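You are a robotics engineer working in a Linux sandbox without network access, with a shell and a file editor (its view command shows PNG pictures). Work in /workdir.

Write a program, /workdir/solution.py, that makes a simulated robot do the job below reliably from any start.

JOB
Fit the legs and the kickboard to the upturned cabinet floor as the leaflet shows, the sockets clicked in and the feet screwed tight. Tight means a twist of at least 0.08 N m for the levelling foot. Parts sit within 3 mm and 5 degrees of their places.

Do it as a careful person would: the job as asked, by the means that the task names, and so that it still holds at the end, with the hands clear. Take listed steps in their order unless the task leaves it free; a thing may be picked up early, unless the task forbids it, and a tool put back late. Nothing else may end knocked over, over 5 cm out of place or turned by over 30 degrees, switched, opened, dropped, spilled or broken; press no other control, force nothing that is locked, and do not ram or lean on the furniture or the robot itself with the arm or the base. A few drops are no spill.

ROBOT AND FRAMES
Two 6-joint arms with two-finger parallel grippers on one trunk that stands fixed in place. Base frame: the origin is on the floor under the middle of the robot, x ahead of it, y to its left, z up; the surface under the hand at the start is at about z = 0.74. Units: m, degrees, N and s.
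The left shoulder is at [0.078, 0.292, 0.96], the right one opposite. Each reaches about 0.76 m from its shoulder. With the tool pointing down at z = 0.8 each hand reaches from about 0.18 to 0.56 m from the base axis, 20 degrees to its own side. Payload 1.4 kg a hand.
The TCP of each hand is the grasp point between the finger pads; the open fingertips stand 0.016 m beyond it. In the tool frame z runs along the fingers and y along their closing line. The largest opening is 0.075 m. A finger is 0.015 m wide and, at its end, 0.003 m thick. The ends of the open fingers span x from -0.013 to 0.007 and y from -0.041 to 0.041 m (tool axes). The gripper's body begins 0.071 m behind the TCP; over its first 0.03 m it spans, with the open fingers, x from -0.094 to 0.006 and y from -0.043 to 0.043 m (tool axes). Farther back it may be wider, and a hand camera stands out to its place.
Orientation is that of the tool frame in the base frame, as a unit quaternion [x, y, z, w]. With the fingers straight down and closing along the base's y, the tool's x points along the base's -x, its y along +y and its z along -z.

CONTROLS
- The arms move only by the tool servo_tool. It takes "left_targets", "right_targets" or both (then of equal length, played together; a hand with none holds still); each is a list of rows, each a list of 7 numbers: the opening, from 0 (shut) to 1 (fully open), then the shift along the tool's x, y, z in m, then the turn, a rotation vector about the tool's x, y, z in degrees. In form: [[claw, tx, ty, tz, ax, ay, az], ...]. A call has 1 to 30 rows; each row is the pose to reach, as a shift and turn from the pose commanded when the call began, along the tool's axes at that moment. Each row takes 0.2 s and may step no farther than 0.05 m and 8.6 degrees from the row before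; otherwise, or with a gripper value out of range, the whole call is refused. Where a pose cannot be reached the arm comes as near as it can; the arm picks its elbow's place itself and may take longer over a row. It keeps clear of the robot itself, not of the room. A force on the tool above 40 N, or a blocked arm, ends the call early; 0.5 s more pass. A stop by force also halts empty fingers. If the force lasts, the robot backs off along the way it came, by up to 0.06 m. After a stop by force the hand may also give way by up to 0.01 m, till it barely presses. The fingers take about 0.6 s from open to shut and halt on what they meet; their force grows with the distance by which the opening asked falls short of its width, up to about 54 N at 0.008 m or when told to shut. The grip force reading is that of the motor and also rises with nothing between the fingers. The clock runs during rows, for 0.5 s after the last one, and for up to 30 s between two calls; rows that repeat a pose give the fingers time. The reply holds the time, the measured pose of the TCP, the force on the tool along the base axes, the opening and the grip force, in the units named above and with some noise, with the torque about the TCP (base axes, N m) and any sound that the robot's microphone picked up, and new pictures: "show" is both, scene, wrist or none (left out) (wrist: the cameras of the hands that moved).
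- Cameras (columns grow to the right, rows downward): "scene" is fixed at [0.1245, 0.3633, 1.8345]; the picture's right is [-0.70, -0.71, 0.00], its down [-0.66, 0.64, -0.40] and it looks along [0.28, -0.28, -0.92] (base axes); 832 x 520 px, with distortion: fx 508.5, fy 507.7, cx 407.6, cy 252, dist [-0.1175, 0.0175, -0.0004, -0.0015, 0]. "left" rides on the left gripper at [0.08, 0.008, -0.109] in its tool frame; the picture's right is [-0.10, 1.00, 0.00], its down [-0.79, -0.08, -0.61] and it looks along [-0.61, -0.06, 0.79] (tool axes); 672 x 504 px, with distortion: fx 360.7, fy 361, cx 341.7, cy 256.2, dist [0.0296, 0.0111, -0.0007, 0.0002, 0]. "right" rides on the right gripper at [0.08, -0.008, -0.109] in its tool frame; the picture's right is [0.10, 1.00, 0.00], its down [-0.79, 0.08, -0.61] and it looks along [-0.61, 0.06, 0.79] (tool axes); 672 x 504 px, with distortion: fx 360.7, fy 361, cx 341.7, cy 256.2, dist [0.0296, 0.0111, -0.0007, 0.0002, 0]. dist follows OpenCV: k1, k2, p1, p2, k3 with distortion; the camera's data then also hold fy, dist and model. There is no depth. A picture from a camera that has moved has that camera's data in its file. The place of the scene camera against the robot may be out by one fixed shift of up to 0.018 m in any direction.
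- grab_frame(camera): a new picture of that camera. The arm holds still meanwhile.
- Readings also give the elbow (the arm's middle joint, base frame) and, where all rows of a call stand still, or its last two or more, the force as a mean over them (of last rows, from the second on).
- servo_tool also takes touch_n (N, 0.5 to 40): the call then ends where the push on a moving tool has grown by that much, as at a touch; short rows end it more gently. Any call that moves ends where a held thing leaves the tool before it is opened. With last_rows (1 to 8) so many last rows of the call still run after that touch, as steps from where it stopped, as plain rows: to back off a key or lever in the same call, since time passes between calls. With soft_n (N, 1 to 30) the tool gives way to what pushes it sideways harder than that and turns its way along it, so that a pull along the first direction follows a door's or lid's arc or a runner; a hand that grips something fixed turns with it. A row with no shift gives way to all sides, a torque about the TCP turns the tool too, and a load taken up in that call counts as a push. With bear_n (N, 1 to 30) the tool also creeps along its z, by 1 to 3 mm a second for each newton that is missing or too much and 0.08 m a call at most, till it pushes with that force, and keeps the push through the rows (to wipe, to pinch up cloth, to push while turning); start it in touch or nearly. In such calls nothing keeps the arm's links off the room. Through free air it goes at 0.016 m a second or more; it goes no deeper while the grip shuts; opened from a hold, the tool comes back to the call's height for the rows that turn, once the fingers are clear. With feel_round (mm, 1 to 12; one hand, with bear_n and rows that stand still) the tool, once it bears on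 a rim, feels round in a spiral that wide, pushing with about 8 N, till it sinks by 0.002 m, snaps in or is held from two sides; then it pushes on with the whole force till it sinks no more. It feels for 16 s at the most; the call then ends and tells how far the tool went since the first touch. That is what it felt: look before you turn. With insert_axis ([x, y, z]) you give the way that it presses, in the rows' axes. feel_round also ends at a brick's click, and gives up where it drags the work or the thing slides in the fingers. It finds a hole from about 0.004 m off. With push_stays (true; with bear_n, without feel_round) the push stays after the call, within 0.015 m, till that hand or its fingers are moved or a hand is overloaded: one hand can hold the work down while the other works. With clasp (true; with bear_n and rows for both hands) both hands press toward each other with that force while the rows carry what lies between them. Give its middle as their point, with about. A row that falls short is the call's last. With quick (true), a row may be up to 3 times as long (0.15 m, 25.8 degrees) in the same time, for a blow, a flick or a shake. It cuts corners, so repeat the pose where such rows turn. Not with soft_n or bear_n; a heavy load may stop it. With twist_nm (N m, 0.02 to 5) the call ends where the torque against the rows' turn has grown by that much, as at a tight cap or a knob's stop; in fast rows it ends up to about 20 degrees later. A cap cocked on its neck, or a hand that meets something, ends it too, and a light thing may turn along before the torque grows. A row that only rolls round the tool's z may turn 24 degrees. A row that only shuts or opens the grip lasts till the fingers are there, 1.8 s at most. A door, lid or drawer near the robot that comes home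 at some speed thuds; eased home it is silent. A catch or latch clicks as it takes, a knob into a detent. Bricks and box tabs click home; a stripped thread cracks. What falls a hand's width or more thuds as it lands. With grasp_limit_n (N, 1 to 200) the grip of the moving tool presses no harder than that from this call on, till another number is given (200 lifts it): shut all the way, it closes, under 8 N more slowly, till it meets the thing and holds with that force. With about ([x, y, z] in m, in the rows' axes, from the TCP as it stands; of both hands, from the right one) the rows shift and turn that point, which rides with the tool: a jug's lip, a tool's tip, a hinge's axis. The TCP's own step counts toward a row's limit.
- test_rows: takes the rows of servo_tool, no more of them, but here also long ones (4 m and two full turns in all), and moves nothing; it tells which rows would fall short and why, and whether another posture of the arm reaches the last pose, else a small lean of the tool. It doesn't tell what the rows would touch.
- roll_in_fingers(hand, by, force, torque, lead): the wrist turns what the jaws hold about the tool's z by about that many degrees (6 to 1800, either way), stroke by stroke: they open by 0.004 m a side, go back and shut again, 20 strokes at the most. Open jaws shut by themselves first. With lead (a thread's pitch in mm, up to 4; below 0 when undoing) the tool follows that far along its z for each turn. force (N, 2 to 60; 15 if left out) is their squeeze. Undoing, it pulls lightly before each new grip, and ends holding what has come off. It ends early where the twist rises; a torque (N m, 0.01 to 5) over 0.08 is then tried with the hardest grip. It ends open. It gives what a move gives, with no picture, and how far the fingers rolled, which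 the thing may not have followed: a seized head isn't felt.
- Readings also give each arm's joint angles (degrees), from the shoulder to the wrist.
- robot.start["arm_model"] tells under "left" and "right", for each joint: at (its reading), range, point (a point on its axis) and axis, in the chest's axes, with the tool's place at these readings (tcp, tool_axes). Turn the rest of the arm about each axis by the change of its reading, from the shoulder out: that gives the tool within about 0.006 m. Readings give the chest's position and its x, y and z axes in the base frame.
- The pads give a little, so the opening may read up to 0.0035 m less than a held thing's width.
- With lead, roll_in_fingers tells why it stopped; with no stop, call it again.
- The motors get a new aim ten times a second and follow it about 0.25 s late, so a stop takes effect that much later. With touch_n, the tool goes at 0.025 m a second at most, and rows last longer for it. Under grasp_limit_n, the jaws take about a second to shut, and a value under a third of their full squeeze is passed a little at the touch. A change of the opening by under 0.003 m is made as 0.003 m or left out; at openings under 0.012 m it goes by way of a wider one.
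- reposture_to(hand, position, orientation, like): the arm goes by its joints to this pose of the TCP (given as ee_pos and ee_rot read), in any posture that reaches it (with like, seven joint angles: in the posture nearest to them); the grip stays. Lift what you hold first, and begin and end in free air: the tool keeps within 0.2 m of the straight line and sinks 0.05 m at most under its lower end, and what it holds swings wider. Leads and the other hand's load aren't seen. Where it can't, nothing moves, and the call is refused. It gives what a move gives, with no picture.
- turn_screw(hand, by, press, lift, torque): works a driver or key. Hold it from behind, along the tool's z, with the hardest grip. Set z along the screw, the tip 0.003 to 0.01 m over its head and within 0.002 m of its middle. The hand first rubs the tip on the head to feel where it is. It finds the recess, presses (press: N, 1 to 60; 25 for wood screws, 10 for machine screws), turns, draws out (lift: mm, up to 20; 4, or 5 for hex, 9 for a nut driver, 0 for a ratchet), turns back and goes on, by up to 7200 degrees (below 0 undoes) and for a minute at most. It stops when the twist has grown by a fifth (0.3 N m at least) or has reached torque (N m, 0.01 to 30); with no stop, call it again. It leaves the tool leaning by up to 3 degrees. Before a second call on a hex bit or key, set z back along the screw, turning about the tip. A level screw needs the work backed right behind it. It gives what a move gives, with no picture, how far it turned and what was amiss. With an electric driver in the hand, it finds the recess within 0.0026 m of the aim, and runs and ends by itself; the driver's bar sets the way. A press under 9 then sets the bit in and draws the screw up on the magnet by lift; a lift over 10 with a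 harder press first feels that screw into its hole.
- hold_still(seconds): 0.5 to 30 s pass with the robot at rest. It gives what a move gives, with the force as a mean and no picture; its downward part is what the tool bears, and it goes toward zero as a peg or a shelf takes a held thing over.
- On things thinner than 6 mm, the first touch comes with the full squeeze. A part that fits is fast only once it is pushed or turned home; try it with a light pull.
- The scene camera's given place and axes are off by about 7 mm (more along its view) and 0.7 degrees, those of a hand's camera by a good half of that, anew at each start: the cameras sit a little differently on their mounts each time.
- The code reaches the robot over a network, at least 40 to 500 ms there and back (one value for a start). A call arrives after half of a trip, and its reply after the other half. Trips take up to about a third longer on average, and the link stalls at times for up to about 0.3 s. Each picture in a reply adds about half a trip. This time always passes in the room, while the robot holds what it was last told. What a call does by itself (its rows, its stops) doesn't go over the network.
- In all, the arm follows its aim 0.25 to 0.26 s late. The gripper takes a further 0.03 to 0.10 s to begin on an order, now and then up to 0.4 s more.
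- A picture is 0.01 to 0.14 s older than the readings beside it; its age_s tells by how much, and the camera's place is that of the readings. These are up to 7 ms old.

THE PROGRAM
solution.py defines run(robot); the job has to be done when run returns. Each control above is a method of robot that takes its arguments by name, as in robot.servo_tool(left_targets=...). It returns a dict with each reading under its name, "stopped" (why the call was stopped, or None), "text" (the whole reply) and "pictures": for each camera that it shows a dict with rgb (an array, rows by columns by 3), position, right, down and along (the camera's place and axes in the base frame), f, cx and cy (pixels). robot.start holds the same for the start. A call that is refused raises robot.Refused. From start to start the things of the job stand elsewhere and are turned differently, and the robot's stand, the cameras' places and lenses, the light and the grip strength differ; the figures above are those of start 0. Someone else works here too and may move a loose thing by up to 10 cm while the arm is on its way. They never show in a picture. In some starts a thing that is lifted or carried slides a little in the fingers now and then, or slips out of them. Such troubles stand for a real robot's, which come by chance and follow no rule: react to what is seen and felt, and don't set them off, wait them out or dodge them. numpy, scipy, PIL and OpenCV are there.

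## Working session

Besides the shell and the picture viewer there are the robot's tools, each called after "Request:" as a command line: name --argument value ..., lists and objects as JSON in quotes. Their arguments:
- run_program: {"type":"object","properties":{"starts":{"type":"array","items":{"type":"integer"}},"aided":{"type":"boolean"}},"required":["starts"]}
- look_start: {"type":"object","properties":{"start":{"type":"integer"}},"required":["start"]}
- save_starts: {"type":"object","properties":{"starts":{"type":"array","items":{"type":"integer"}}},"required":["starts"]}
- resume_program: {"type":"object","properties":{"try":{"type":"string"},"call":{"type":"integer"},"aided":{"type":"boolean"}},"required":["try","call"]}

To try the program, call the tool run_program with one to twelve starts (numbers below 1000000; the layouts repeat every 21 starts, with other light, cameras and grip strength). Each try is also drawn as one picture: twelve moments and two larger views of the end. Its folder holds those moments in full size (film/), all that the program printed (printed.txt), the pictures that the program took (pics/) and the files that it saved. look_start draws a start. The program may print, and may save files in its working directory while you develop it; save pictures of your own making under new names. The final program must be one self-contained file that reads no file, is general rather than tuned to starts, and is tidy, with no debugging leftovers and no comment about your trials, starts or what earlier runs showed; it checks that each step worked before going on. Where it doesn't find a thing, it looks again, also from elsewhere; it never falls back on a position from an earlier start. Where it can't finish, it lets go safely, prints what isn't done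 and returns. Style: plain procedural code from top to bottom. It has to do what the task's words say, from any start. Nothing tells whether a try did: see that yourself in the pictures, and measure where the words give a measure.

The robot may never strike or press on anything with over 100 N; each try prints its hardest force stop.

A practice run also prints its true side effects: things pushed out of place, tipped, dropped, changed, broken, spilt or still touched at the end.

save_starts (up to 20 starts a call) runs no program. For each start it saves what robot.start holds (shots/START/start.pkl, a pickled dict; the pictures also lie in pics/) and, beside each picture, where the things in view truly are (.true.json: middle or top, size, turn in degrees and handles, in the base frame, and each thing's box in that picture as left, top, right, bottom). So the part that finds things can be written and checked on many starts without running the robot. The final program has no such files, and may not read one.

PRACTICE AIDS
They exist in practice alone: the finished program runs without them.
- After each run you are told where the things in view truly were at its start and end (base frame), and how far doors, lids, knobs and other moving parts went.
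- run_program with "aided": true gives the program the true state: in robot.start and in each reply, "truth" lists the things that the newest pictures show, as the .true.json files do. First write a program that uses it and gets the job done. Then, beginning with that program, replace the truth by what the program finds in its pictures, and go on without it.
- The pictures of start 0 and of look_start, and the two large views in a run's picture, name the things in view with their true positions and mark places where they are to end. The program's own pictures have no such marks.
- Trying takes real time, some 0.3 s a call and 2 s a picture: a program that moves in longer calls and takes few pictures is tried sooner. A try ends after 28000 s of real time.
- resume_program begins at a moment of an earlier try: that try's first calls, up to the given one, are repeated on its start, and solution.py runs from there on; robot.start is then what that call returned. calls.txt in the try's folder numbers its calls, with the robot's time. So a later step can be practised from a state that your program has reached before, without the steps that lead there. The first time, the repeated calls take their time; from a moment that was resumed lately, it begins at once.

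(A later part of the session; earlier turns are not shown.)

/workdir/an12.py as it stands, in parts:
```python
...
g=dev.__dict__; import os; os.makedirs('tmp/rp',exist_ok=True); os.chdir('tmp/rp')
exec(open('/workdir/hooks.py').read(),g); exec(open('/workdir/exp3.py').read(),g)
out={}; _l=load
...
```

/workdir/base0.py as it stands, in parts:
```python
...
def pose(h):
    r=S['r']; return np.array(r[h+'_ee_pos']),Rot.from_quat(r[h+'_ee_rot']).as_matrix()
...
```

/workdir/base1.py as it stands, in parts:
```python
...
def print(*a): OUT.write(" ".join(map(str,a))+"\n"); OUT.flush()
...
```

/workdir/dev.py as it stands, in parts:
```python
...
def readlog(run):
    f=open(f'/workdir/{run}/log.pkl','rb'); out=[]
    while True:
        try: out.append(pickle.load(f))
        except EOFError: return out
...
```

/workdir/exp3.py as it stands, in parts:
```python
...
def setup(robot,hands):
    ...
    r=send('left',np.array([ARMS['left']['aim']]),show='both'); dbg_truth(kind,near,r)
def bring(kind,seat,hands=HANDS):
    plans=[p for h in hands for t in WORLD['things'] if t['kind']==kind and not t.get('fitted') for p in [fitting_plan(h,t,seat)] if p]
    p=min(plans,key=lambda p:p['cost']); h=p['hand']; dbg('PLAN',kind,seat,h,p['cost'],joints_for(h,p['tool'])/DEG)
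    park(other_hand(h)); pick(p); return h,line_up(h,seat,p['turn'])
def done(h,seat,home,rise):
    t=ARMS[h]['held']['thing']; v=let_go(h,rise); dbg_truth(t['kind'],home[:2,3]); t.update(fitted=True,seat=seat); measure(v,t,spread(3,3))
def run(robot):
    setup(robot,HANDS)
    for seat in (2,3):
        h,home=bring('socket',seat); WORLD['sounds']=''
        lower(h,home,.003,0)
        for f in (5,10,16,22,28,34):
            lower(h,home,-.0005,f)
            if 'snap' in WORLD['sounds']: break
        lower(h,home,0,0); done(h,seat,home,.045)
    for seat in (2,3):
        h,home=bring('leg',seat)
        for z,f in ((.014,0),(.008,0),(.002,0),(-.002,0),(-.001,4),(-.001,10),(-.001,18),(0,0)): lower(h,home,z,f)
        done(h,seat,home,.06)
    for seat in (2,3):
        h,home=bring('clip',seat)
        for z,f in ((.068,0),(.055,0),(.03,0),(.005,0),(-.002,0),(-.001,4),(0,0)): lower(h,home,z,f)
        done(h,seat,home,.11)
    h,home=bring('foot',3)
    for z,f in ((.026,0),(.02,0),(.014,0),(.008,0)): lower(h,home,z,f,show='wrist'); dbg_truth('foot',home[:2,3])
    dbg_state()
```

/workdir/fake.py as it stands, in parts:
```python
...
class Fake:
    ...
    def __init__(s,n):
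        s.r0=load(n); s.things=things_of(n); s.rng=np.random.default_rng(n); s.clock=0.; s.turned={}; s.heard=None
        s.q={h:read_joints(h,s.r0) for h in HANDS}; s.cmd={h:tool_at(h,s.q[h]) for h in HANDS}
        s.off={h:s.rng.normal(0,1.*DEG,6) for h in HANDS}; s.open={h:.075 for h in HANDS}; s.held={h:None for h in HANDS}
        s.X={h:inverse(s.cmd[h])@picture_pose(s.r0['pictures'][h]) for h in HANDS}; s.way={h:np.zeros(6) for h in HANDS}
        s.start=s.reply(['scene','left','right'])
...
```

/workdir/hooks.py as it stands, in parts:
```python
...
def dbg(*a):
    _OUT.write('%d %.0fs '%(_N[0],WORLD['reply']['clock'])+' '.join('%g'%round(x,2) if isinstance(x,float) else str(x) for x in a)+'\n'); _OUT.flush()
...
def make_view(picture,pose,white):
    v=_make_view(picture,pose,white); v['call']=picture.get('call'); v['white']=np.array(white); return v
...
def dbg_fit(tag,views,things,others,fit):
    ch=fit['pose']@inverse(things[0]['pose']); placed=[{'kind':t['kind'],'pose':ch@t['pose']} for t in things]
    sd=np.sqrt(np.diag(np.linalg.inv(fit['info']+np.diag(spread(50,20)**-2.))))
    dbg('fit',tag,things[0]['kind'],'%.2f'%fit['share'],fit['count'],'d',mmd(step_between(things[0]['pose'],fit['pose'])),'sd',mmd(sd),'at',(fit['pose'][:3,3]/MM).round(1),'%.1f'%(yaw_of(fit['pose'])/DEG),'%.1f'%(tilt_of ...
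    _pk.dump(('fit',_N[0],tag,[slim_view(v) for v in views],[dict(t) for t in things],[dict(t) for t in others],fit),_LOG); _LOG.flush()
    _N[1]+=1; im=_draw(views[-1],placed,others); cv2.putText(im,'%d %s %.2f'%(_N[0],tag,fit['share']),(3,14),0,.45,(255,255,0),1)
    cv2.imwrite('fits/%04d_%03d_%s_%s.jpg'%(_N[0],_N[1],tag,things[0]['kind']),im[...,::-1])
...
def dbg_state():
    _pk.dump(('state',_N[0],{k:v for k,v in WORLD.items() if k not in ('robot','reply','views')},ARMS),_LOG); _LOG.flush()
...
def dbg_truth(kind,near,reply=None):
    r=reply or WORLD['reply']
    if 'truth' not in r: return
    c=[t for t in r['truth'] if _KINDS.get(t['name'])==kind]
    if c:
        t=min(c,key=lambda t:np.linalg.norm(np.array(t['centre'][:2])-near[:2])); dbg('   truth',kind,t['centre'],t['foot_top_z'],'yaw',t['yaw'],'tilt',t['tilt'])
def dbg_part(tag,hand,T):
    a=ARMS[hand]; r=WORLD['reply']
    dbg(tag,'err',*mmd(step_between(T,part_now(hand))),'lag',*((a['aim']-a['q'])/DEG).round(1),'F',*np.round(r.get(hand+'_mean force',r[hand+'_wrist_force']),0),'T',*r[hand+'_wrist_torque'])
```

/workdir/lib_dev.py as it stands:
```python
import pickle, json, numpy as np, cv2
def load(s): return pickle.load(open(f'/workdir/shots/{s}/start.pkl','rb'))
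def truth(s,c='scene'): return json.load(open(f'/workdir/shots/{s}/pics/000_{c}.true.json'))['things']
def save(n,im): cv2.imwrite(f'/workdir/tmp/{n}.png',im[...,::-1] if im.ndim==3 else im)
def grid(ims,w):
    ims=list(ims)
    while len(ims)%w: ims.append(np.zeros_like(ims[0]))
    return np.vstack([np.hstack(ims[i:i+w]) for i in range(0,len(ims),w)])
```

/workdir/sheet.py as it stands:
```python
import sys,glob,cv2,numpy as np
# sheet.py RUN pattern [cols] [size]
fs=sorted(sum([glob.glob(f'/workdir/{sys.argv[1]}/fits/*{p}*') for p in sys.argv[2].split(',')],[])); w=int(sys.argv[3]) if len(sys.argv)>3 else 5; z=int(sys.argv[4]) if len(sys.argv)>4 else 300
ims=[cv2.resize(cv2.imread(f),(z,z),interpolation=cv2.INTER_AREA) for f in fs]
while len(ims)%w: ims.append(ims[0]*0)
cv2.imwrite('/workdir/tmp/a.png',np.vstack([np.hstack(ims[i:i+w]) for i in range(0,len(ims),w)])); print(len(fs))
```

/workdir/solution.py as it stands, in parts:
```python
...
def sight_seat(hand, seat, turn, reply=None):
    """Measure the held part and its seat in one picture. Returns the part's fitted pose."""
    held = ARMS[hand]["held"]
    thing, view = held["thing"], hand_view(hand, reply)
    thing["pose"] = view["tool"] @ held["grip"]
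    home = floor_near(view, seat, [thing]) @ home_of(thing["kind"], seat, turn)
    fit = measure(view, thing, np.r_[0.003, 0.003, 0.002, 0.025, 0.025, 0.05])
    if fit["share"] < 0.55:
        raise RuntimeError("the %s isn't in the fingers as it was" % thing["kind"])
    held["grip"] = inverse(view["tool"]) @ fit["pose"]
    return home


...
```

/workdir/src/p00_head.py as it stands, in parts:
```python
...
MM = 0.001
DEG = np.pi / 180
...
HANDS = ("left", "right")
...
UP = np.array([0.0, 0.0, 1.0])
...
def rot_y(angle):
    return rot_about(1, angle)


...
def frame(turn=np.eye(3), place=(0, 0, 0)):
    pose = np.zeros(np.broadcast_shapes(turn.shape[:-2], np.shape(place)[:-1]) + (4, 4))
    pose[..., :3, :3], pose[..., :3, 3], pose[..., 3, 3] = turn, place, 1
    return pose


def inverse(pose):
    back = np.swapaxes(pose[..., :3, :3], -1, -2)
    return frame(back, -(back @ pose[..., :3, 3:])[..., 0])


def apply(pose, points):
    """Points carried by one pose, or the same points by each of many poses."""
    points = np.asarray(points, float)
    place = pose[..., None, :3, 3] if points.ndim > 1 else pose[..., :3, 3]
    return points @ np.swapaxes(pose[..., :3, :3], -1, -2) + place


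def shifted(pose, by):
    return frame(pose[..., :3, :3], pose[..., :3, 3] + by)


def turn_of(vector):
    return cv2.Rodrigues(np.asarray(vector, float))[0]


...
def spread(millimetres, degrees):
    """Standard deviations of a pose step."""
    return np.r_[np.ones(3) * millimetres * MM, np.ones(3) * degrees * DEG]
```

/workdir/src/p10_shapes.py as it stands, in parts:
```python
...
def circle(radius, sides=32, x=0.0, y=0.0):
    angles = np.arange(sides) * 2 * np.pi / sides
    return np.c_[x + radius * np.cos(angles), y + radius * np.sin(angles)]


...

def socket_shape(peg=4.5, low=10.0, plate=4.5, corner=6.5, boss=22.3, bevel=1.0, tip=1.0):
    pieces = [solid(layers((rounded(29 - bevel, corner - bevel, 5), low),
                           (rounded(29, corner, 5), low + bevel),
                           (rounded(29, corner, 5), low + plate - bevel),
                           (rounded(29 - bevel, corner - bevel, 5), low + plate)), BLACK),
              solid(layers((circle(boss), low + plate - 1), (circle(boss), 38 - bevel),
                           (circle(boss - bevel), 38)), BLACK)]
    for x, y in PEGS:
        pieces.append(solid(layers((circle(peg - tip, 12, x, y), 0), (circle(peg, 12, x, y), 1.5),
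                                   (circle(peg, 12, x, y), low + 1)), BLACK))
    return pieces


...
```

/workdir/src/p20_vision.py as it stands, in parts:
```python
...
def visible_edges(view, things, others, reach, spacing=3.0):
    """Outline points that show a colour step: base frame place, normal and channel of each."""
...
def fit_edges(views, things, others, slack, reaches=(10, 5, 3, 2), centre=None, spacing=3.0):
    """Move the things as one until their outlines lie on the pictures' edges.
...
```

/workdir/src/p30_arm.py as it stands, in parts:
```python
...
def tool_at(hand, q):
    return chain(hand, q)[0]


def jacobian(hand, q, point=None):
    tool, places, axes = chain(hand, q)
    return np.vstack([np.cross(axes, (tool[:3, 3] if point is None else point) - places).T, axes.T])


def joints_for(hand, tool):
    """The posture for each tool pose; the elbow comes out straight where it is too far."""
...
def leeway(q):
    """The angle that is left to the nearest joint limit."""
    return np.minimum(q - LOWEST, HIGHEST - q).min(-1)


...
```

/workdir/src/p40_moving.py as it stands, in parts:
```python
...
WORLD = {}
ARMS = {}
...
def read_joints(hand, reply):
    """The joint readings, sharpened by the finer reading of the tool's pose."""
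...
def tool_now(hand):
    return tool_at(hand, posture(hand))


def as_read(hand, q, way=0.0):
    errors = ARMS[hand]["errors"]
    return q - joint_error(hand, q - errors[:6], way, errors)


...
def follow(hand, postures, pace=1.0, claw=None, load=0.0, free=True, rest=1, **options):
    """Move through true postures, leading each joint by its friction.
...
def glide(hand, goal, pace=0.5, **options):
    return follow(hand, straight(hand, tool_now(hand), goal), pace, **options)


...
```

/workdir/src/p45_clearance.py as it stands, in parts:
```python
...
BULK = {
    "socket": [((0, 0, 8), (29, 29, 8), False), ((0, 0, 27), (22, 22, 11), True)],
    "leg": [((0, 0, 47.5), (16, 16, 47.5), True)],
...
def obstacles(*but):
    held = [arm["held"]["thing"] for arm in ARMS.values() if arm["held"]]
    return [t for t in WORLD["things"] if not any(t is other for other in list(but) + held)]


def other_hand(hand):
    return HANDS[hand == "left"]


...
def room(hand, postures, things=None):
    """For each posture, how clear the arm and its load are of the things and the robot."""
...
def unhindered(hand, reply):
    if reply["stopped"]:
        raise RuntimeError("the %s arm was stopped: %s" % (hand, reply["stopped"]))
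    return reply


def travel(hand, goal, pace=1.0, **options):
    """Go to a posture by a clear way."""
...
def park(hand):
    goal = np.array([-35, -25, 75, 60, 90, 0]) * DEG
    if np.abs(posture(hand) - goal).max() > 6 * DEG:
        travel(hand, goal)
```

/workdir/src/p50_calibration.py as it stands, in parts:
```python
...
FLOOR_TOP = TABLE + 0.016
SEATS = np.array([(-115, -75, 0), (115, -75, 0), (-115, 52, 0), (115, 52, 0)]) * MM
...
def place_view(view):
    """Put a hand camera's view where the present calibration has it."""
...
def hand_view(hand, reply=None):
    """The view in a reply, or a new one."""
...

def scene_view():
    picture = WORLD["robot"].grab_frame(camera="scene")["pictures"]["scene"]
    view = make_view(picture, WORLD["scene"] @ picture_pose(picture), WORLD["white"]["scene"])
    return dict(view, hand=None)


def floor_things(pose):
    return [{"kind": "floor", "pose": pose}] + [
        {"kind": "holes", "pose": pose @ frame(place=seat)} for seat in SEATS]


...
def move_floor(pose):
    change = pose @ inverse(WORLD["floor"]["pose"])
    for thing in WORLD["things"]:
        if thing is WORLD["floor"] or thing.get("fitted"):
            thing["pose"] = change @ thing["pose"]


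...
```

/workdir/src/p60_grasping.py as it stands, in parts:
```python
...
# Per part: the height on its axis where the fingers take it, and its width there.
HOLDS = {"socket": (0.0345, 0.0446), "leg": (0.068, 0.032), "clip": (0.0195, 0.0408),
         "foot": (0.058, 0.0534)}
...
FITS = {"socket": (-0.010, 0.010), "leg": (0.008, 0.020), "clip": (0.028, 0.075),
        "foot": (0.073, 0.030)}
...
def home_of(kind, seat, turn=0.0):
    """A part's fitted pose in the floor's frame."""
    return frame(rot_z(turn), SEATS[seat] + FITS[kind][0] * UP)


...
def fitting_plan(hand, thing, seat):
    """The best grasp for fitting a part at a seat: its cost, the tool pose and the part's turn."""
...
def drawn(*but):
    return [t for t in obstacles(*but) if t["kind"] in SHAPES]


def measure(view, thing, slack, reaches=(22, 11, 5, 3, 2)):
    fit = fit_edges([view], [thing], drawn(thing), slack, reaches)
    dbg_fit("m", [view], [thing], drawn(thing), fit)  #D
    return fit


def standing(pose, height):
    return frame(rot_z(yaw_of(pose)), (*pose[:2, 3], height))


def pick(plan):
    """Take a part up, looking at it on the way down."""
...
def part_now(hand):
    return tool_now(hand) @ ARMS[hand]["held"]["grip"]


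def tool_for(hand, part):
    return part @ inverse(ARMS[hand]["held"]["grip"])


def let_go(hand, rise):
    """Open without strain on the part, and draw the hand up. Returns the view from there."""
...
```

```bash
cd /workdir && sed -i 's/def socket_shape(peg=4.5, low=10.0, plate=4.5, corner=6.5, boss=22.3, bevel=1.0, tip=1.0)/def socket_shape(peg=4.7, low=10.0, plate=5.7, corner=7.0, boss=23.0, bevel=1.0, tip=1.0)/' src/p10_shapes.py && sed -i 's/"socket": (0.0345, 0.0446)/"socket": (0.0345, 0.046)/' src/p60_grasping.py && sed -i 's/((0, 0, 27), (22, 22, 11), True)/((0, 0, 27), (23, 23, 11), True)/' src/p45_clearance.py && cat > src/p70_fitting.py <<'E'
# ---------------------------------------------------------------- fitting parts

def fitted(kind, seat):
    return next((t for t in WORLD["things"] if t["kind"] == kind and t.get("seat") == seat), None)


def floor_near(view, seat, others):
    """The floor's pose as a view has it, weighted toward one seat."""
    things = floor_things(WORLD["floor"]["pose"])
    things.insert(0, things.pop(seat + 1))
    things += [t for t in obstacles() if "seat" in t and t["kind"] == "socket"]
    others = drawn(WORLD["floor"], *things) + others
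    fit = fit_edges([view], things, others, np.r_[0.006, 0.006, 0.002, 0.005, 0.005, 0.02],
                    (10, 5, 3, 2))
    dbg_fit("floor", [view], things, others, fit)  #D
    if fit["share"] < 0.55 or fit["count"] < 25:
        raise RuntimeError("the cabinet floor isn't where it was")
    move_floor(standing(fit["pose"], FLOOR_TOP) @ frame(place=-SEATS[seat]))
    return fit["pose"] @ frame(place=-SEATS[seat])


def sight_home(view, seat, turn):
    """The held part's fitted pose as a view has it. A leg may lean in its socket."""
    held = ARMS[view["hand"]]["held"]
    thing, kind = held["thing"], held["thing"]["kind"]
    thing["pose"] = view["tool"] @ held["grip"]
    floor = floor_near(view, seat, [thing])
    if kind in ("clip", "foot"):
        leg = {"kind": "leg", "pose": floor @ home_of("leg", seat)}
        others = drawn(fitted("leg", seat)) + [thing]
        fit = fit_edges([view], [leg], others, np.r_[0.0003, 0.0003, 0.0004, 0.015, 0.015, 0.001],
                        (6, 3, 2))
        dbg_fit("under", [view], [leg], others, fit)  #D
        if fit["share"] > 0.6:
            floor = fit["pose"] @ inverse(home_of("leg", seat))
    return floor @ home_of(kind, seat, turn)


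def measure_grip(view):
    """Find how the part sits in the fingers; it may have slid or swung."""
    held = ARMS[view["hand"]]["held"]
    kind, fits = held["thing"]["kind"], []
    for swing in (0, 8, -8, 16, -16):
        thing = {"kind": kind, "pose": view["tool"] @ frame(rot_y(swing * DEG)) @ held["grip"]}
        fits.append(measure(view, thing, np.r_[0.004, 0.004, 0.003, 0.04, 0.04, 0.05]))
        if fits[-1]["share"] > 0.8:
            break
    fit = max(fits, key=lambda fit: fit["share"])
    if fit["share"] < 0.6:
        raise RuntimeError("the %s isn't in the fingers as it was" % kind)
    held["grip"] = inverse(view["tool"]) @ fit["pose"]


def over(home, height):
    return home @ frame(place=np.multiply.outer(height, UP))


def showing_place(hand, part):
    """A posture near to that pose of the held part, where its outline shows best."""
    held, arm = ARMS[hand]["held"], ARMS[hand]
    shifts = np.c_[np.vstack([(0, 0), circle(0.055, 8)]), np.zeros(9)]
    postures = joints_for(hand, tool_for(hand, shifted(part, shifts)))
    scores = np.where((leeway(postures) > -2 * DEG) & (room(hand, postures) > 0.008), 0.0, -1.0)
    view = dict(WORLD["lenses"][hand], hand=hand, way=arm["way"], opening=arm["opening"])
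    for k in np.nonzero(scores == 0)[0]:
        place_view(dict.__init__(view, q=as_read(hand, postures[k])) or view)
        thing = {"kind": held["thing"]["kind"], "pose": view["tool"] @ held["grip"]}
        scores[k] = len(visible_edges(view, [thing], drawn(), 10)[0]) * (1.0 if k else 1.08)
    return postures[scores.argmax()]


def line_up(hand, seat, turn):
    """Measure the held part and its seat in one picture. Returns the part's fitted pose."""
    kind = ARMS[hand]["held"]["thing"]["kind"]
    home = WORLD["floor"]["pose"] @ home_of(kind, seat, turn)
    goal = showing_place(hand, over(home, FITS[kind][1] + 0.018))
    view = hand_view(hand, travel(hand, goal, rest=2, show="wrist"))
    measure_grip(view)
    return sight_home(view, seat, turn)


def land(hand, home, rim, shift):
    """Set the held part down on a rim in one even move of all joints, and look at it.

    Joints that start from rest jump, so each gets a run-up. The result then repeats well.
    """
    heights = rim + np.array([14, 11, 8, 6, 4, 2.5, 1, -0.5, -2, -3.5]) * MM
    path = joints_for(hand, tool_for(hand, shifted(over(home, heights), shift)))
    change = path[4] - path[0]
    way = np.where(np.abs(change) > 0.15 * DEG, np.sign(change), (1, 1, 1, -1, -1, 1))
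    extra = way * np.maximum(1.1 * DEG - np.abs(change), 0)
    path -= np.clip(1 - np.arange(len(path)) / 4, 0, 1)[:, None] * extra
    if height_over(hand, home) < rim + 0.006:
        follow(hand, joints_for(hand, shifted(tool_now(hand), 0.012 * UP)), 0.3, rest=0)
    unhindered(hand, follow(hand, [path[0] - 0.5 * DEG * way], 0.3, rest=0))
    return follow(hand, path, 1.0, free=False, rest=2, show="wrist")


def enter(hand, seat, turn):
    """Land the held part on its seat until it sinks in. Returns its fitted pose."""
    kind = ARMS[hand]["held"]["thing"]["kind"]
    rim, shift = FITS[kind][1], np.zeros(3)
    for attempt in range(12):
        if attempt % 4 == 0:
            if attempt:
                glide(hand, shifted(tool_now(hand), 0.018 * UP), 0.3)
            home = line_up(hand, seat, turn)
        view = hand_view(hand, land(hand, home, rim, shift))
        if kind == "socket":
            measure_grip(view)
        home = sight_home(view, seat, turn)
        miss = apply(inverse(home), part_now(hand)[:3, 3])
        dbg_part("landed %d" % attempt, hand, over(home, rim))  #D
        if miss[2] < rim - 0.0018:
            return home
        shift -= 0.7 * home[:3, :2] @ miss[:2]
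    raise RuntimeError("the %s doesn't go into its place" % kind)


def lower(hand, home, height, force, step=0.002, **options):
    """Take the held part down to a height over its fitted pose, with a push of that force."""
    start = height_over(hand, home)
    heights = np.linspace(start, height, int(abs(start - height) / step) + 3)[1:]
    postures = joints_for(hand, tool_for(hand, over(home, heights)))
    push = jacobian(hand, postures[-1], home[:3, 3])[:3].T @ -UP
    reply = follow(hand, postures, 1.0, load=force * push, free=False, rest=2, **options)
    dbg_part("lower %.0f %s" % (height / MM, force), hand, home)  #D
    return reply


def height_over(hand, home):
    return apply(inverse(home), part_now(hand)[:3, 3])[2]
E
python3 - <<'E'
import re
s=open('/workdir/src/p70_fitting.py').read()
s=s.replace('''    view = dict(WORLD["lenses"][hand], hand=hand, way=arm["way"], opening=arm["opening"])
''','').replace('''        place_view(dict.__init__(view, q=as_read(hand, postures[k])) or view)
''','''        view = view_from(hand, postures[k])
''').replace('''    held, arm = ARMS[hand]["held"], ARMS[hand]
''','''    held = ARMS[hand]["held"]
''')
open('/workdir/src/p70_fitting.py','w').write(s)
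s=open('/workdir/src/p50_calibration.py').read()
s=s.replace('''def scene_view():''','''def view_from(hand, q):
    """The view that a posture would give, without a new picture."""
    view = make_view(WORLD["robot"].start["pictures"][hand], None, WORLD["white"][hand])
    return place_view(dict(view, hand=hand, q=as_read(hand, q), way=0.0,
                           opening=ARMS[hand]["opening"]))


def scene_view():''').replace('thing.get("fitted")','"seat" in thing')
open('/workdir/src/p50_calibration.py','w').write(s)
s=open('/workdir/exp3.py').read()
s=s[:s.index('def bring')]+'''def bring(kind,seat,hands=HANDS):
    plans=[p for h in hands for t in WORLD['things'] if t['kind']==kind and 'seat' not in t for p in [fitting_plan(h,t,seat)] if p]
    if not plans: dbg('NO PLAN',kind,seat); return None,None
    p=min(plans,key=lambda p:p['cost']); h=p['hand']; dbg('PLAN',kind,seat,h,p['cost'],joints_for(h,p['tool'])/DEG)
    park(other_hand(h)); pick(p); return h,enter(h,seat,p['turn'])
def done(h,seat,home,rise):
    t=ARMS[h]['held']['thing']; v=let_go(h,rise); dbg_truth(t['kind'],home[:2,3]); t.update(seat=seat); t['pose']=measure(v,t,spread(3,3))['pose']
def run(robot):
    setup(robot,HANDS)
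    for seat in (2,3):
        h,home=bring('socket',seat); WORLD['sounds']=''
        if not h: continue
        for f in (5,10,16,22,28,34):
            lower(h,home,-.0005,f)
            if 'snap' in WORLD['sounds']: break
        lower(h,home,0,0); done(h,seat,home,.045)
    for seat in (2,3):
        if not fitted('socket',seat): continue
        h,home=bring('leg',seat)
        if not h: continue
        for z,f in ((.008,0),(.002,0),(-.002,0),(-.001,4),(-.001,10),(-.001,18),(0,0)): lower(h,home,z,f)
        done(h,seat,home,.06)
    for seat in (2,3):
        if not fitted('leg',seat): continue
        h,home=bring('clip',seat)
        if not h: continue
        for z,f in ((.055,0),(.03,0),(.005,0),(-.002,0),(-.001,4),(0,0)): lower(h,home,z,f)
        done(h,seat,home,.11)
    h,home=bring('foot',3)
    for z,f in ((.02,0),(.014,0),(.008,0)): lower(h,home,z,f,show='wrist'); dbg_truth('foot',home[:2,3])
    dbg_state()
'''
open('/workdir/exp3.py','w').write(s)
E
python3 build.py dev exp3.py && timeout 500 python3 fake.py 0; grep -v "^[0-9]* [0-9]*s fit" tmp/fake0/out.txt | cut -c1-150 | grep -E "landed|PLAN|Error|line|cpu" | head -40
```

```text
1597 lines
40 97s PLAN socket 2 left 0.02 [-32.38  17.01 136.62  18.59  80.75 -49.75]
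49 118s landed 0 err -0.9 3.1 -4 0.5 0.2 0.1 lag 0.3 1.3 0.9 -1 -0.6 0.4 F 0 0 0 T 0 0 0
53 125s PLAN socket 3 left 0.02 [ -2.68  20.68 131.34  16.06  91.93   9.12]
65 149s landed 0 err 0.7 1.6 -5 0.3 -0.3 0.1 lag 0.2 1.3 1.1 -1.1 -0.6 0.4 F 0 0 0 T 0 0 0
69 156s PLAN leg 2 left 0.02 [  2.53  45.21  80.23  43.8   84.51 -26.96]
82 181s landed 0 err -0.8 1.4 -5.4 0.2 0.2 -0.1 lag 0.3 1.4 1.1 -1.1 -0.5 0.4 F 0 0 0 T 0 0 0
91 197s PLAN leg 3 left 0.02 [-37.48  27.43 110.4   33.33  81.73 -42.84]
101 219s landed 0 err 1.7 0.7 -4.8 0 -0.4 -0 lag 0.3 0.8 1.1 -1.1 -0.6 0.4 F 0 0 0 T 0 0 0
110 235s PLAN clip 2 right 0.12 [  5.41  66.22  52.33  61.68  61.98 -90.67]
125 269s landed 0 err 0.7 -1.3 -3.9 -0.2 -0.1 -0.2 lag 0.2 -0.7 1 -1 -0.6 0.4 F 0 0 0 T 0 0 0
133 289s PLAN clip 3 right 0.04 [ 25.92  16.61 142.8    9.89  84.39 -27.56]
146 314s landed 0 err 2 -0 -3.8 -1 -0.1 0 lag 0.2 0.8 1 -1.1 -0.6 0.4 F 0 0 0 T 0 0 0
154 334s PLAN foot 3 right 0.02 [ -2.43  16.18 129.69  30.79  78.41 -74.09]
167 359s landed 0 err 0.6 -0.2 -3.2 -0 -0.3 0 lag 0.2 1.4 1 -1 -0.5 0.4 F 0 0 0 T 0 0 0
cpu 20 s
```

Request:
run_program --starts '[0,12,2]' --aided true

```text
start 0: the program ran to its end; ended at 109 s after 43 calls; force stops 0; side effects: none; picture: runs/017_start0/film.png
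truly, at the start (base frame, m): cabinet floor middle [0.317, 0.049, 0.748], turned -93.0 degrees; cabinet leg middle [0.508, 0.284, 0.787], turned 170.0 degrees; cabinet leg middle [0.565, 0.135, 0.787], turned 162.0 degrees; cabinet leg middle [0.429, 0.325, 0.787], turned -28.0 degrees; cabinet leg middle [0.339, 0.521, 0.787], turned -50.0 degrees; plinth clip middle [0.285, -0.186, 0.748], turned -20.0 degrees; plinth clip middle [0.561, -0.202, 0.748], turned -12.0 degrees; green kickboard middle [0.509, 0.03, 0.803], turned -90.0 degrees; leg socket middle [0.214, 0.35, 0.759], turned 32.0 degrees; levelling foot middle [0.574, -0.118, 0.772], turned 23.0 degrees; leg socket middle [0.28, 0.447, 0.759], turned 91.0 degrees; levelling foot middle [0.342, -0.32, 0.772], turned -163.0 degrees; leg socket middle [0.348, 0.312, 0.759], turned 150.0 degrees; levelling foot middle [0.206, -0.189, 0.772], turned 159.0 degrees; leg socket middle [0.45, 0.465, 0.759], turned 35.0 degrees; levelling foot middle [0.393, -0.145, 0.772], turned -37.0 degrees
truly, at the end (base frame, m): cabinet floor middle [0.317, 0.049, 0.748], turned -93.0 degrees; cabinet leg middle [0.508, 0.284, 0.787], turned 170.0 degrees; cabinet leg middle [0.565, 0.135, 0.787], turned 162.0 degrees; cabinet leg middle [0.429, 0.325, 0.787], turned -28.0 degrees; cabinet leg middle [0.339, 0.521, 0.787], turned -50.0 degrees; plinth clip middle [0.285, -0.186, 0.748], turned -20.0 degrees; plinth clip middle [0.561, -0.202, 0.748], turned -12.0 degrees; green kickboard middle [0.509, 0.03, 0.803], turned -90.0 degrees; levelling foot middle [0.574, -0.118, 0.772], turned 23.0 degrees; leg socket middle [0.311, 0.401, 0.759], turned 90.0 degrees; levelling foot middle [0.342, -0.32, 0.772], turned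 -163.0 degrees; leg socket middle [0.348, 0.312, 0.759], turned 150.0 degrees; levelling foot middle [0.206, -0.189, 0.772], turned 159.0 degrees; leg socket middle [0.45, 0.465, 0.759], turned 35.0 degrees; levelling foot middle [0.393, -0.145, 0.772], turned -37.0 degrees
CRASH ^^^^^^^^^^^^^
  File "solution.py", line 1569, in bring
    park(other_hand(h)); pick(p); return h,enter(h,seat,p['turn'])
                         ~~~~^^^
  File "solution.py", line 1300, in pick
    raise RuntimeError("the %s isn't where it was" % kind)
RuntimeError: the socket isn't where it was

start 12: the program ran to its end; ended at 187 s after 84 calls; force stops 0; side effects: lg socket2 is still touched; picture: runs/017_start12/film.png
truly, at the start (base frame, m): cabinet floor middle [0.377, 0.032, 0.748], turned -91.0 degrees; cabinet leg middle [0.675, 0.424, 0.787], turned -146.0 degrees; cabinet leg middle [0.533, 0.434, 0.787], turned 42.0 degrees; cabinet leg middle [0.678, 0.089, 0.787], turned 88.0 degrees; cabinet leg middle [0.63, 0.321, 0.787], turned -114.0 degrees; plinth clip middle [0.342, -0.19, 0.748], turned -173.0 degrees; plinth clip middle [0.315, -0.308, 0.748], turned 65.0 degrees; green kickboard middle [0.559, 0.03, 0.803], turned -90.0 degrees; leg socket middle [0.355, 0.29, 0.759], turned 36.0 degrees; levelling foot middle [0.593, -0.263, 0.772], turned 76.0 degrees; leg socket middle [0.281, 0.501, 0.759], turned 40.0 degrees; levelling foot middle [0.25, -0.19, 0.772], turned 86.0 degrees; leg socket middle [0.478, 0.306, 0.759], turned -152.0 degrees; levelling foot middle [0.635, -0.124, 0.772], turned -67.0 degrees; leg socket middle [0.444, 0.471, 0.759], turned -134.0 degrees; levelling foot middle [0.411, -0.397, 0.772], turned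 -2.0 degrees
truly, at the end (base frame, m): cabinet floor middle [0.377, 0.031, 0.748], turned -91.0 degrees; cabinet leg middle [0.675, 0.424, 0.787], turned -146.0 degrees; cabinet leg middle [0.533, 0.434, 0.787], turned 42.0 degrees; cabinet leg middle [0.678, 0.089, 0.787], turned 88.0 degrees; cabinet leg middle [0.63, 0.321, 0.787], turned -114.0 degrees; plinth clip middle [0.342, -0.19, 0.748], turned -173.0 degrees; plinth clip middle [0.315, -0.308, 0.748], turned 65.0 degrees; green kickboard middle [0.559, 0.03, 0.803], turned -90.0 degrees; leg socket middle [0.355, 0.29, 0.759], turned 36.0 degrees; levelling foot middle [0.593, -0.263, 0.772], turned 76.0 degrees; leg socket middle [0.281, 0.501, 0.759], turned 40.0 degrees; levelling foot middle [0.25, -0.19, 0.772], turned 86.0 degrees; leg socket middle [0.431, 0.145, 0.774], turned 89.0 degrees; levelling foot middle [0.635, -0.124, 0.772], turned -67.0 degrees; leg socket middle [0.444, 0.471, 0.759], turned -134.0 degrees; levelling foot middle [0.411, -0.397, 0.772], turned -2.0 degrees
CRASH  bring
    park(other_hand(h)); pick(p); return h,enter(h,seat,p['turn'])
                                           ~~~~~^^^^^^^^^^^^^^^^^^
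  File "solution.py", line 1454, in enter
    raise RuntimeError("the %s doesn't go into its place" % kind)
RuntimeError: the socket doesn't go into its place

start 2: the program ran to its end; ended at 115 s after 39 calls; force stops 0; side effects: none; picture: runs/017_start2/film.png
truly, at the start (base frame, m): cabinet floor middle [0.419, 0.135, 0.748], turned -83.0 degrees; cabinet leg middle [0.675, 0.282, 0.787], turned -104.0 degrees; cabinet leg middle [0.602, 0.454, 0.787], turned 177.0 degrees; cabinet leg middle [0.412, 0.594, 0.787], turned 108.0 degrees; cabinet leg middle [0.672, 0.421, 0.787], turned -153.0 degrees; plinth clip middle [0.323, -0.297, 0.748], turned -101.0 degrees; plinth clip middle [0.326, -0.209, 0.748], turned 114.0 degrees; green kickboard middle [0.609, 0.13, 0.803], turned -90.0 degrees; leg socket middle [0.61, 0.566, 0.759], turned -144.0 degrees; levelling foot middle [0.415, -0.303, 0.772], turned 179.0 degrees; leg socket middle [0.35, 0.497, 0.759], turned -81.0 degrees; levelling foot middle [0.365, -0.1, 0.772], turned 22.0 degrees; leg socket middle [0.517, 0.415, 0.759], turned 53.0 degrees; levelling foot middle [0.557, -0.301, 0.772], turned -36.0 degrees; leg socket middle [0.509, 0.518, 0.759], turned 23.0 degrees; levelling foot middle [0.664, -0.262, 0.772], turned -47.0 degrees
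truly, at the end (base frame, m): cabinet floor middle [0.419, 0.135, 0.748], turned -83.0 degrees; cabinet leg middle [0.675, 0.282, 0.787], turned -104.0 degrees; cabinet leg middle [0.602, 0.454, 0.787], turned 177.0 degrees; cabinet leg middle [0.412, 0.594, 0.787], turned 108.0 degrees; cabinet leg middle [0.672, 0.421, 0.787], turned -153.0 degrees; plinth clip middle [0.323, -0.297, 0.748], turned -101.0 degrees; plinth clip middle [0.326, -0.209, 0.748], turned 114.0 degrees; green kickboard middle [0.609, 0.13, 0.803], turned -90.0 degrees; leg socket middle [0.61, 0.566, 0.759], turned -144.0 degrees; levelling foot middle [0.415, -0.303, 0.772], turned 179.0 degrees; leg socket middle [0.35, 0.497, 0.759], turned -81.0 degrees; levelling foot middle [0.365, -0.1, 0.772], turned 22.0 degrees; leg socket middle [0.517, 0.415, 0.759], turned 53.0 degrees; levelling foot middle [0.557, -0.301, 0.772], turned -36.0 degrees; leg socket middle [0.509, 0.518, 0.759], turned 23.0 degrees; levelling foot middle [0.664, -0.262, 0.772], turned -47.0 degrees
CRASH ^^^^^^^^^^^^^
  File "solution.py", line 1569, in bring
    park(other_hand(h)); pick(p); return h,enter(h,seat,p['turn'])
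                         ~~~~^^^
  File "solution.py", line 1300, in pick
    raise RuntimeError("the %s isn't where it was" % kind)
RuntimeError: the socket isn't where it was
```

```bash
cd /workdir && grep -E "landed|PLAN|fit m|fit floor" runs/017_start12/out.txt | cut -c1-170 | head -42; tail -22 runs/017_start2/out.txt | grep -E "fit|PLAN|floor"| cut -c1-170; python3 sheet.py runs/017_start12 m_socket 5 260
```

```text
39 97s PLAN socket 2 left 0.02 [ -2.12  44.13  91.1   46.07 102.06  93.97]
41 105s fit m socket 0.97 147 d [-11.3  -3.   -0.7  -0.    0.   -0.3] sd [0.1 0.2 0.2 0.5 0.3 0.2] at [466.7 303.  739.3] -152.3 0.0
47 119s fit m socket 0.95 148 d [ 2.  -0.9  0.1  0.  -0.9  1. ] sd [0.2 0.1 0.1 0.3 0.3 0.2] at [416.9 146.9 769.6] 89.8 0.4
47 119s fit floor holes 1.00 206 d [ 0.1 -0.2 -0.3 -0.  -0.2 -0. ] sd [0.1 0.1 0.2 0.  0.1 0. ] at [419.2 144.4 755.7] -91.4 0.2
49 123s fit m socket 0.93 143 d [-0.   0.  -0.   0.   0.1 -0. ] sd [0.2 0.1 0.1 0.3 0.3 0.2] at [421.9 145.7 755.5] 88.5 0.5
49 123s fit floor holes 1.00 193 d [-0.2 -0.5 -0.7 -0.  -0.1 -0.1] sd [0.1 0.  0.2 0.  0.1 0. ] at [419.  144.  755.3] -91.4 0.1
49 123s landed 0 err 2.7 1.6 0.4 0.5 -0.1 -0.1 lag 0.3 1.7 1 -2 -0.7 0.6 F 1 1 7 T -0.05 0.01 -0.04
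52 128s fit m socket 0.85 129 d [-0.1  0.   0.  -0.   0.1 -0. ] sd [0.2 0.1 0.1 0.4 0.4 0.2] at [420.  144.1 754.8] 88.7 0.7
52 128s fit floor holes 1.00 189 d [ 0.7  0.2 -0.6 -0.1 -0.1 -0.1] sd [0.2 0.  0.2 0.  0.1 0. ] at [419.7 144.2 755.4] -91.5 0.2
52 128s landed 1 err 0.1 -0.2 -0.3 0.4 -0.4 0.3 lag 0.3 1.5 0.3 -1.3 -0.7 0.4 F -1 1 3 T 0.05 0.04 -0.03
55 134s fit m socket 0.95 148 d [ 0.  -0.   0.   0.  -0.1  0. ] sd [0.2 0.1 0.1 0.3 0.3 0.2] at [423.9 142.8 756.6] 88.5 1.4
55 134s fit floor holes 1.00 205 d [-0.5 -0.1 -0.6 -0.1 -0.1  0. ] sd [0.1 0.  0.2 0.  0.1 0. ] at [419.2 144.1 755.4] -91.5 0.1
55 134s landed 2 err 4.7 -1.5 1.4 0.1 -1.3 0 lag 0.3 1.4 0.5 -0.9 -0.7 0.4 F 1 0 2 T 0.09 0.06 -0.03
58 139s fit m socket 0.95 141 d [ 0.  -0.  -0.  -0.  -0.1 -0. ] sd [0.2 0.1 0.1 0.3 0.3 0.2] at [415.9 145.5 755.1] 88.4 0.9
58 139s fit floor holes 1.00 176 d [ 0.4 -0.2 -0.9 -0.1 -0.  -0.1] sd [0.2 0.  0.2 0.1 0.1 0.1] at [419.6 143.8 755.1] -91.6 0.1
58 139s landed 3 err -3.6 1.4 0.5 0.3 -0.8 0.1 lag 0.3 1.4 0.4 -1.2 -0.8 0.5 F -0 1 4 T 0 0.18 0.01
60 142s fit m socket 0.94 144 d [ 0.   0.   0.   0.  -0.1  0. ] sd [0.2 0.1 0.1 0.3 0.3 0.2] at [420.2 143.8 776.2] 88.5 0.8
60 142s fit floor holes 1.00 237 d [ 0.8  0.4 -0.3 -0.1 -0.1  0.1] sd [0.2 0.1 0.2 0.  0.1 0. ] at [420.4 144.3 755.7] -91.4 0.2
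62 147s fit m socket 0.85 128 d [-0.1 -0.  -0.  -0.   0.2 -0. ] sd [0.2 0.1 0.1 0.3 0.4 0.2] at [419.2 143.8 754.3] 88.6 0.5
62 147s fit floor holes 1.00 171 d [-1.2 -0.4 -0.7 -0.1  0.  -0.1] sd [0.2 0.  0.2 0.  0.1 0.1] at [419.2 143.9 755.3] -91.5 0.1
62 147s landed 4 err 0.1 -0.5 -1 0.1 -0.4 0.2 lag 0.2 1.8 0.3 -1.2 -0.7 0.4 F -1 1 4 T 0.08 0.11 -0.12
65 152s fit m socket 0.95 143 d [ 0.1 -0.  -0.  -0.1 -0.2  0. ] sd [0.2 0.1 0.1 0.3 0.3 0.2] at [417.2 143.7 755.1] 88.6 0.2
65 152s fit floor holes 1.00 178 d [ 0.3 -0.2 -0.9 -0.1 -0.  -0. ] sd [0.2 0.  0.2 0.  0.1 0.1] at [419.5 143.7 755.1] -91.5 0.1
65 152s landed 5 err -2.4 -0.1 0.2 0.1 -0.2 0.1 lag 0.3 1.7 0.7 -2.1 -0.7 0.5 F -2 2 6 T -0.05 0.01 0.02
68 158s fit m socket 0.90 131 d [-0.1  0.   0.   0.1  0.2 -0. ] sd [0.2 0.1 0.1 0.3 0.4 0.2] at [419.6 144.  753.5] 88.5 0.1
68 158s fit floor holes 0.99 172 d [-0.   0.3 -0.9 -0.1 -0.   0. ] sd [0.2 0.  0.2 0.  0.1 0.1] at [419.5 144.  755.1] -91.5 0.1
68 158s landed 6 err 0.1 -0.2 -1.4 0.1 -0.1 0 lag 0.3 1.6 0.4 -1.4 -0.7 0.5 F -2 2 4 T 0.07 0.09 0.02
71 163s fit m socket 0.88 135 d [ 0.1 -0.  -0.  -0.1 -0.2  0. ] sd [0.2 0.1 0.1 0.4 0.4 0.2] at [420.4 143.6 754.5] 88.5 0.8
71 163s fit floor holes 0.99 197 d [-1.1  0.5 -0.8 -0.  -0.1  0.2] sd [0.1 0.  0.2 0.  0.1 0. ] at [418.4 144.6 755.2] -91.3 0.1
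71 163s landed 7 err 2.3 -1.2 -0.2 -0.1 -0.6 -0.1 lag 0.2 1.7 0.7 -1.4 -0.6 0.4 F -0 0 3 T 0.11 0 -0.02
73 167s fit m socket 0.97 148 d [-0.4  0.2  0.   0.3  0.7 -0.1] sd [0.2 0.1 0.1 0.3 0.3 0.2] at [416.  144.4 773.1] 88.5 1.0
73 167s fit floor holes 1.00 219 d [ 1.2 -0.3 -0.3 -0.1 -0.2  0. ] sd [0.1 0.1 0.2 0.  0.1 0. ] at [419.6 144.3 755.7] -91.3 0.2
75 171s fit m socket 0.99 148 d [-0. -0. -0. -0.  0. -0.] sd [0.2 0.1 0.1 0.3 0.3 0.2] at [417.1 146.5 755.1] 88.6 0.5
75 171s fit floor holes 1.00 169 d [-0.4 -0.4 -1.  -0.1  0.  -0.1] sd [0.2 0.1 0.2 0.  0.1 0.1] at [419.2 143.8 755. ] -91.4 0.1
75 171s landed 8 err -2 2.6 0.5 0.3 -0.4 0.2 lag 0.2 1.9 0.4 -1.8 -0.8 0.4 F -3 2 6 T -0.06 -0.07 -0.01
78 176s fit m socket 0.93 135 d [-0.1  0.   0.   0.   0.1 -0. ] sd [0.2 0.1 0.1 0.3 0.3 0.2] at [418.8 143.3 753.7] 88.7 0.5
78 176s fit floor holes 1.00 172 d [-0.4 -0.5 -0.9 -0.1  0.  -0. ] sd [0.2 0.  0.2 0.  0.1 0.1] at [418.8 143.4 755.1] -91.4 0.1
78 176s landed 9 err -0.2 -0.2 -1.2 0.3 -0.4 0.1 lag 0.3 1.9 0.2 -1.3 -0.8 0.6 F -2 2 4 T 0.05 0.09 -0.11
81 182s fit m socket 0.94 136 d [-0.   0.   0.   0.   0.1 -0. ] sd [0.2 0.1 0.1 0.3 0.3 0.2] at [419.  143.1 753.7] 88.5 0.5
81 182s fit floor holes 1.00 172 d [ 0.2 -0.2 -0.8 -0.1 -0.  -0.1] sd [0.2 0.  0.2 0.  0.1 0.1] at [418.9 143.1 755.2] -91.5 0.1
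81 182s landed 10 err 0.1 -0.3 -1.6 0.3 -0.4 0 lag 0.3 1.7 0.4 -1.3 -0.8 0.6 F -2 2 4 T -0.01 0.09 -0.01
84 187s fit m socket 0.85 131 d [ 0.  -0.   0.  -0.  -0.1  0. ] sd [0.2 0.1 0.1 0.3 0.3 0.2] at [418.9 142.4 754.4] 88.4 0.5
37 107s floor [409.24 153.07 756.  ] -80.76
37 107s    truth floor [0.419, 0.135, 0.748] [0.74, 0.756] yaw -83 tilt 0
37 107s PLAN socket 2 left 0.02 [-35.08  31.71 114.29  27.32  99.64  48.21]
39 115s fit m socket 0.32 52 d [ -2.5   3.    0.9   0.   -0.  -16.5] sd [0.3 0.6 0.6 1.1 0.8 0.5] at [347.5 500.  740.9] -97.5 0.0
16
```

```bash
cd /workdir && cat > tmp/s2.py <<'E'
import sys; sys.path.insert(0,'/workdir')
from dev import *
L=readlog('runs/017_start12')
st=[l for l in L if l[0]=='start'][0][1]
h='left'; aim=read_joints(h,st); C=tool_at(h,aim)
for l in L:
    if l[0]!='call': continue
    _,n,name,k,r=l
    if name=='servo_tool' and h+'_targets' in k:
        rows=np.array(k[h+'_targets']); Ts=[C@frame(turn_of(x[4:]*DEG),x[1:4]) for x in rows]; A=joints_for(h,np.array(Ts)); C=Ts[-1]
        q=read_joints(h,r)
        if 47<=n<=58:
            print(n,'rows',len(rows),'q',(q/DEG).round(2),'lag',((A[-1]-q)/DEG).round(2))
            if n in(49,52,55):
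                for a in A[::2]: print('      aim',(a/DEG).round(2))
E
python3 tmp/s2.py
```

```text
47 rows 13 q [ 22.67  34.4  100.28  31.79  88.61  -0.89] lag [ 0.38  0.88  0.2  -0.97 -0.61 -0.6 ]
48 rows 3 q [20.73 34.36 98.31 32.73 89.69 -3.2 ] lag [-0.17  1.19 -1.03  1.11  1.08 -1.16]
49 rows 12 q [22.63 36.85 99.9  29.62 88.39 -2.2 ] lag [ 0.29  1.72  0.96 -1.99 -0.71  0.58]
      aim [21.95 36.51 99.68 30.85 88.36 -3.71]
      aim [ 22.5   37.19 100.32  29.74  87.8   -1.74]
      aim [ 23.05  37.66 100.79  29.    87.25  -1.19]
      aim [ 22.91  38.02 100.99  28.45  87.68  -1.62]
      aim [ 22.91  38.38 101.18  27.9   87.68  -1.62]
      aim [ 22.91  38.56 100.87  27.62  87.68  -1.62]
50 rows 2 q [22.55 36.63 99.43 31.7  88.43 -2.22] lag [ 0.29 -1.3  -1.52  1.48 -0.27  0.35]
51 rows 3 q [20.97 35.72 99.28 32.27 89.59 -3.71] lag [-0.07 -2.34 -1.39  1.29  1.28 -0.66]
52 rows 12 q [ 22.94  36.37 100.94  28.64  88.51  -1.62] lag [ 0.32  1.45  0.33 -1.29 -0.75  0.35]
      aim [ 22.28  33.18 100.11  30.59  88.42  -1.96]
      aim [ 22.83  36.44 100.75  29.47  87.87  -1.41]
      aim [ 23.38  36.91 101.22  28.73  87.31  -0.86]
      aim [ 23.26  37.27 101.42  28.18  87.76  -1.27]
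      aim [ 23.26  37.63 101.61  27.63  87.76  -1.27]
      aim [ 23.26  37.82 101.27  27.35  87.76  -1.27]
53 rows 2 q [ 22.91  35.83 100.1   31.09  88.59  -1.69] lag [ 0.27 -2.27 -1.35  1.28 -0.25  0.45]
54 rows 3 q [21.07 34.37 99.11 32.34 89.8  -3.41] lag [-0.18 -2.04 -1.22  1.06  1.18 -0.95]
55 rows 12 q [ 22.91  36.18 100.8   28.09  88.51  -1.89] lag [ 0.26  1.39  0.52 -0.92 -0.74  0.44]
      aim [ 22.19  35.51 100.16  30.42  88.42  -2.14]
      aim [ 22.74  36.2  100.79  29.3   87.87  -1.59]
      aim [ 23.29  36.67 101.27  28.56  87.31  -1.04]
      aim [ 23.16  37.03 101.46  28.    87.76  -1.45]
      aim [ 23.16  37.39 101.65  27.45  87.76  -1.45]
      aim [ 23.16  37.58 101.31  27.18  87.76  -1.45]
56 rows 2 q [22.83 35.27 99.52 30.73 88.49 -1.92] lag [ 0.3  -2.37 -0.87  0.97 -0.15  0.4 ]
57 rows 3 q [20.99 33.53 99.72 32.01 89.72 -3.59] lag [-0.05 -2.21  1.12  0.82  1.25 -0.78]
58 rows 12 q [ 22.99  35.38 102.48  27.89  88.52  -1.81] lag [ 0.28  1.41  0.37 -1.21 -0.75  0.46]
```

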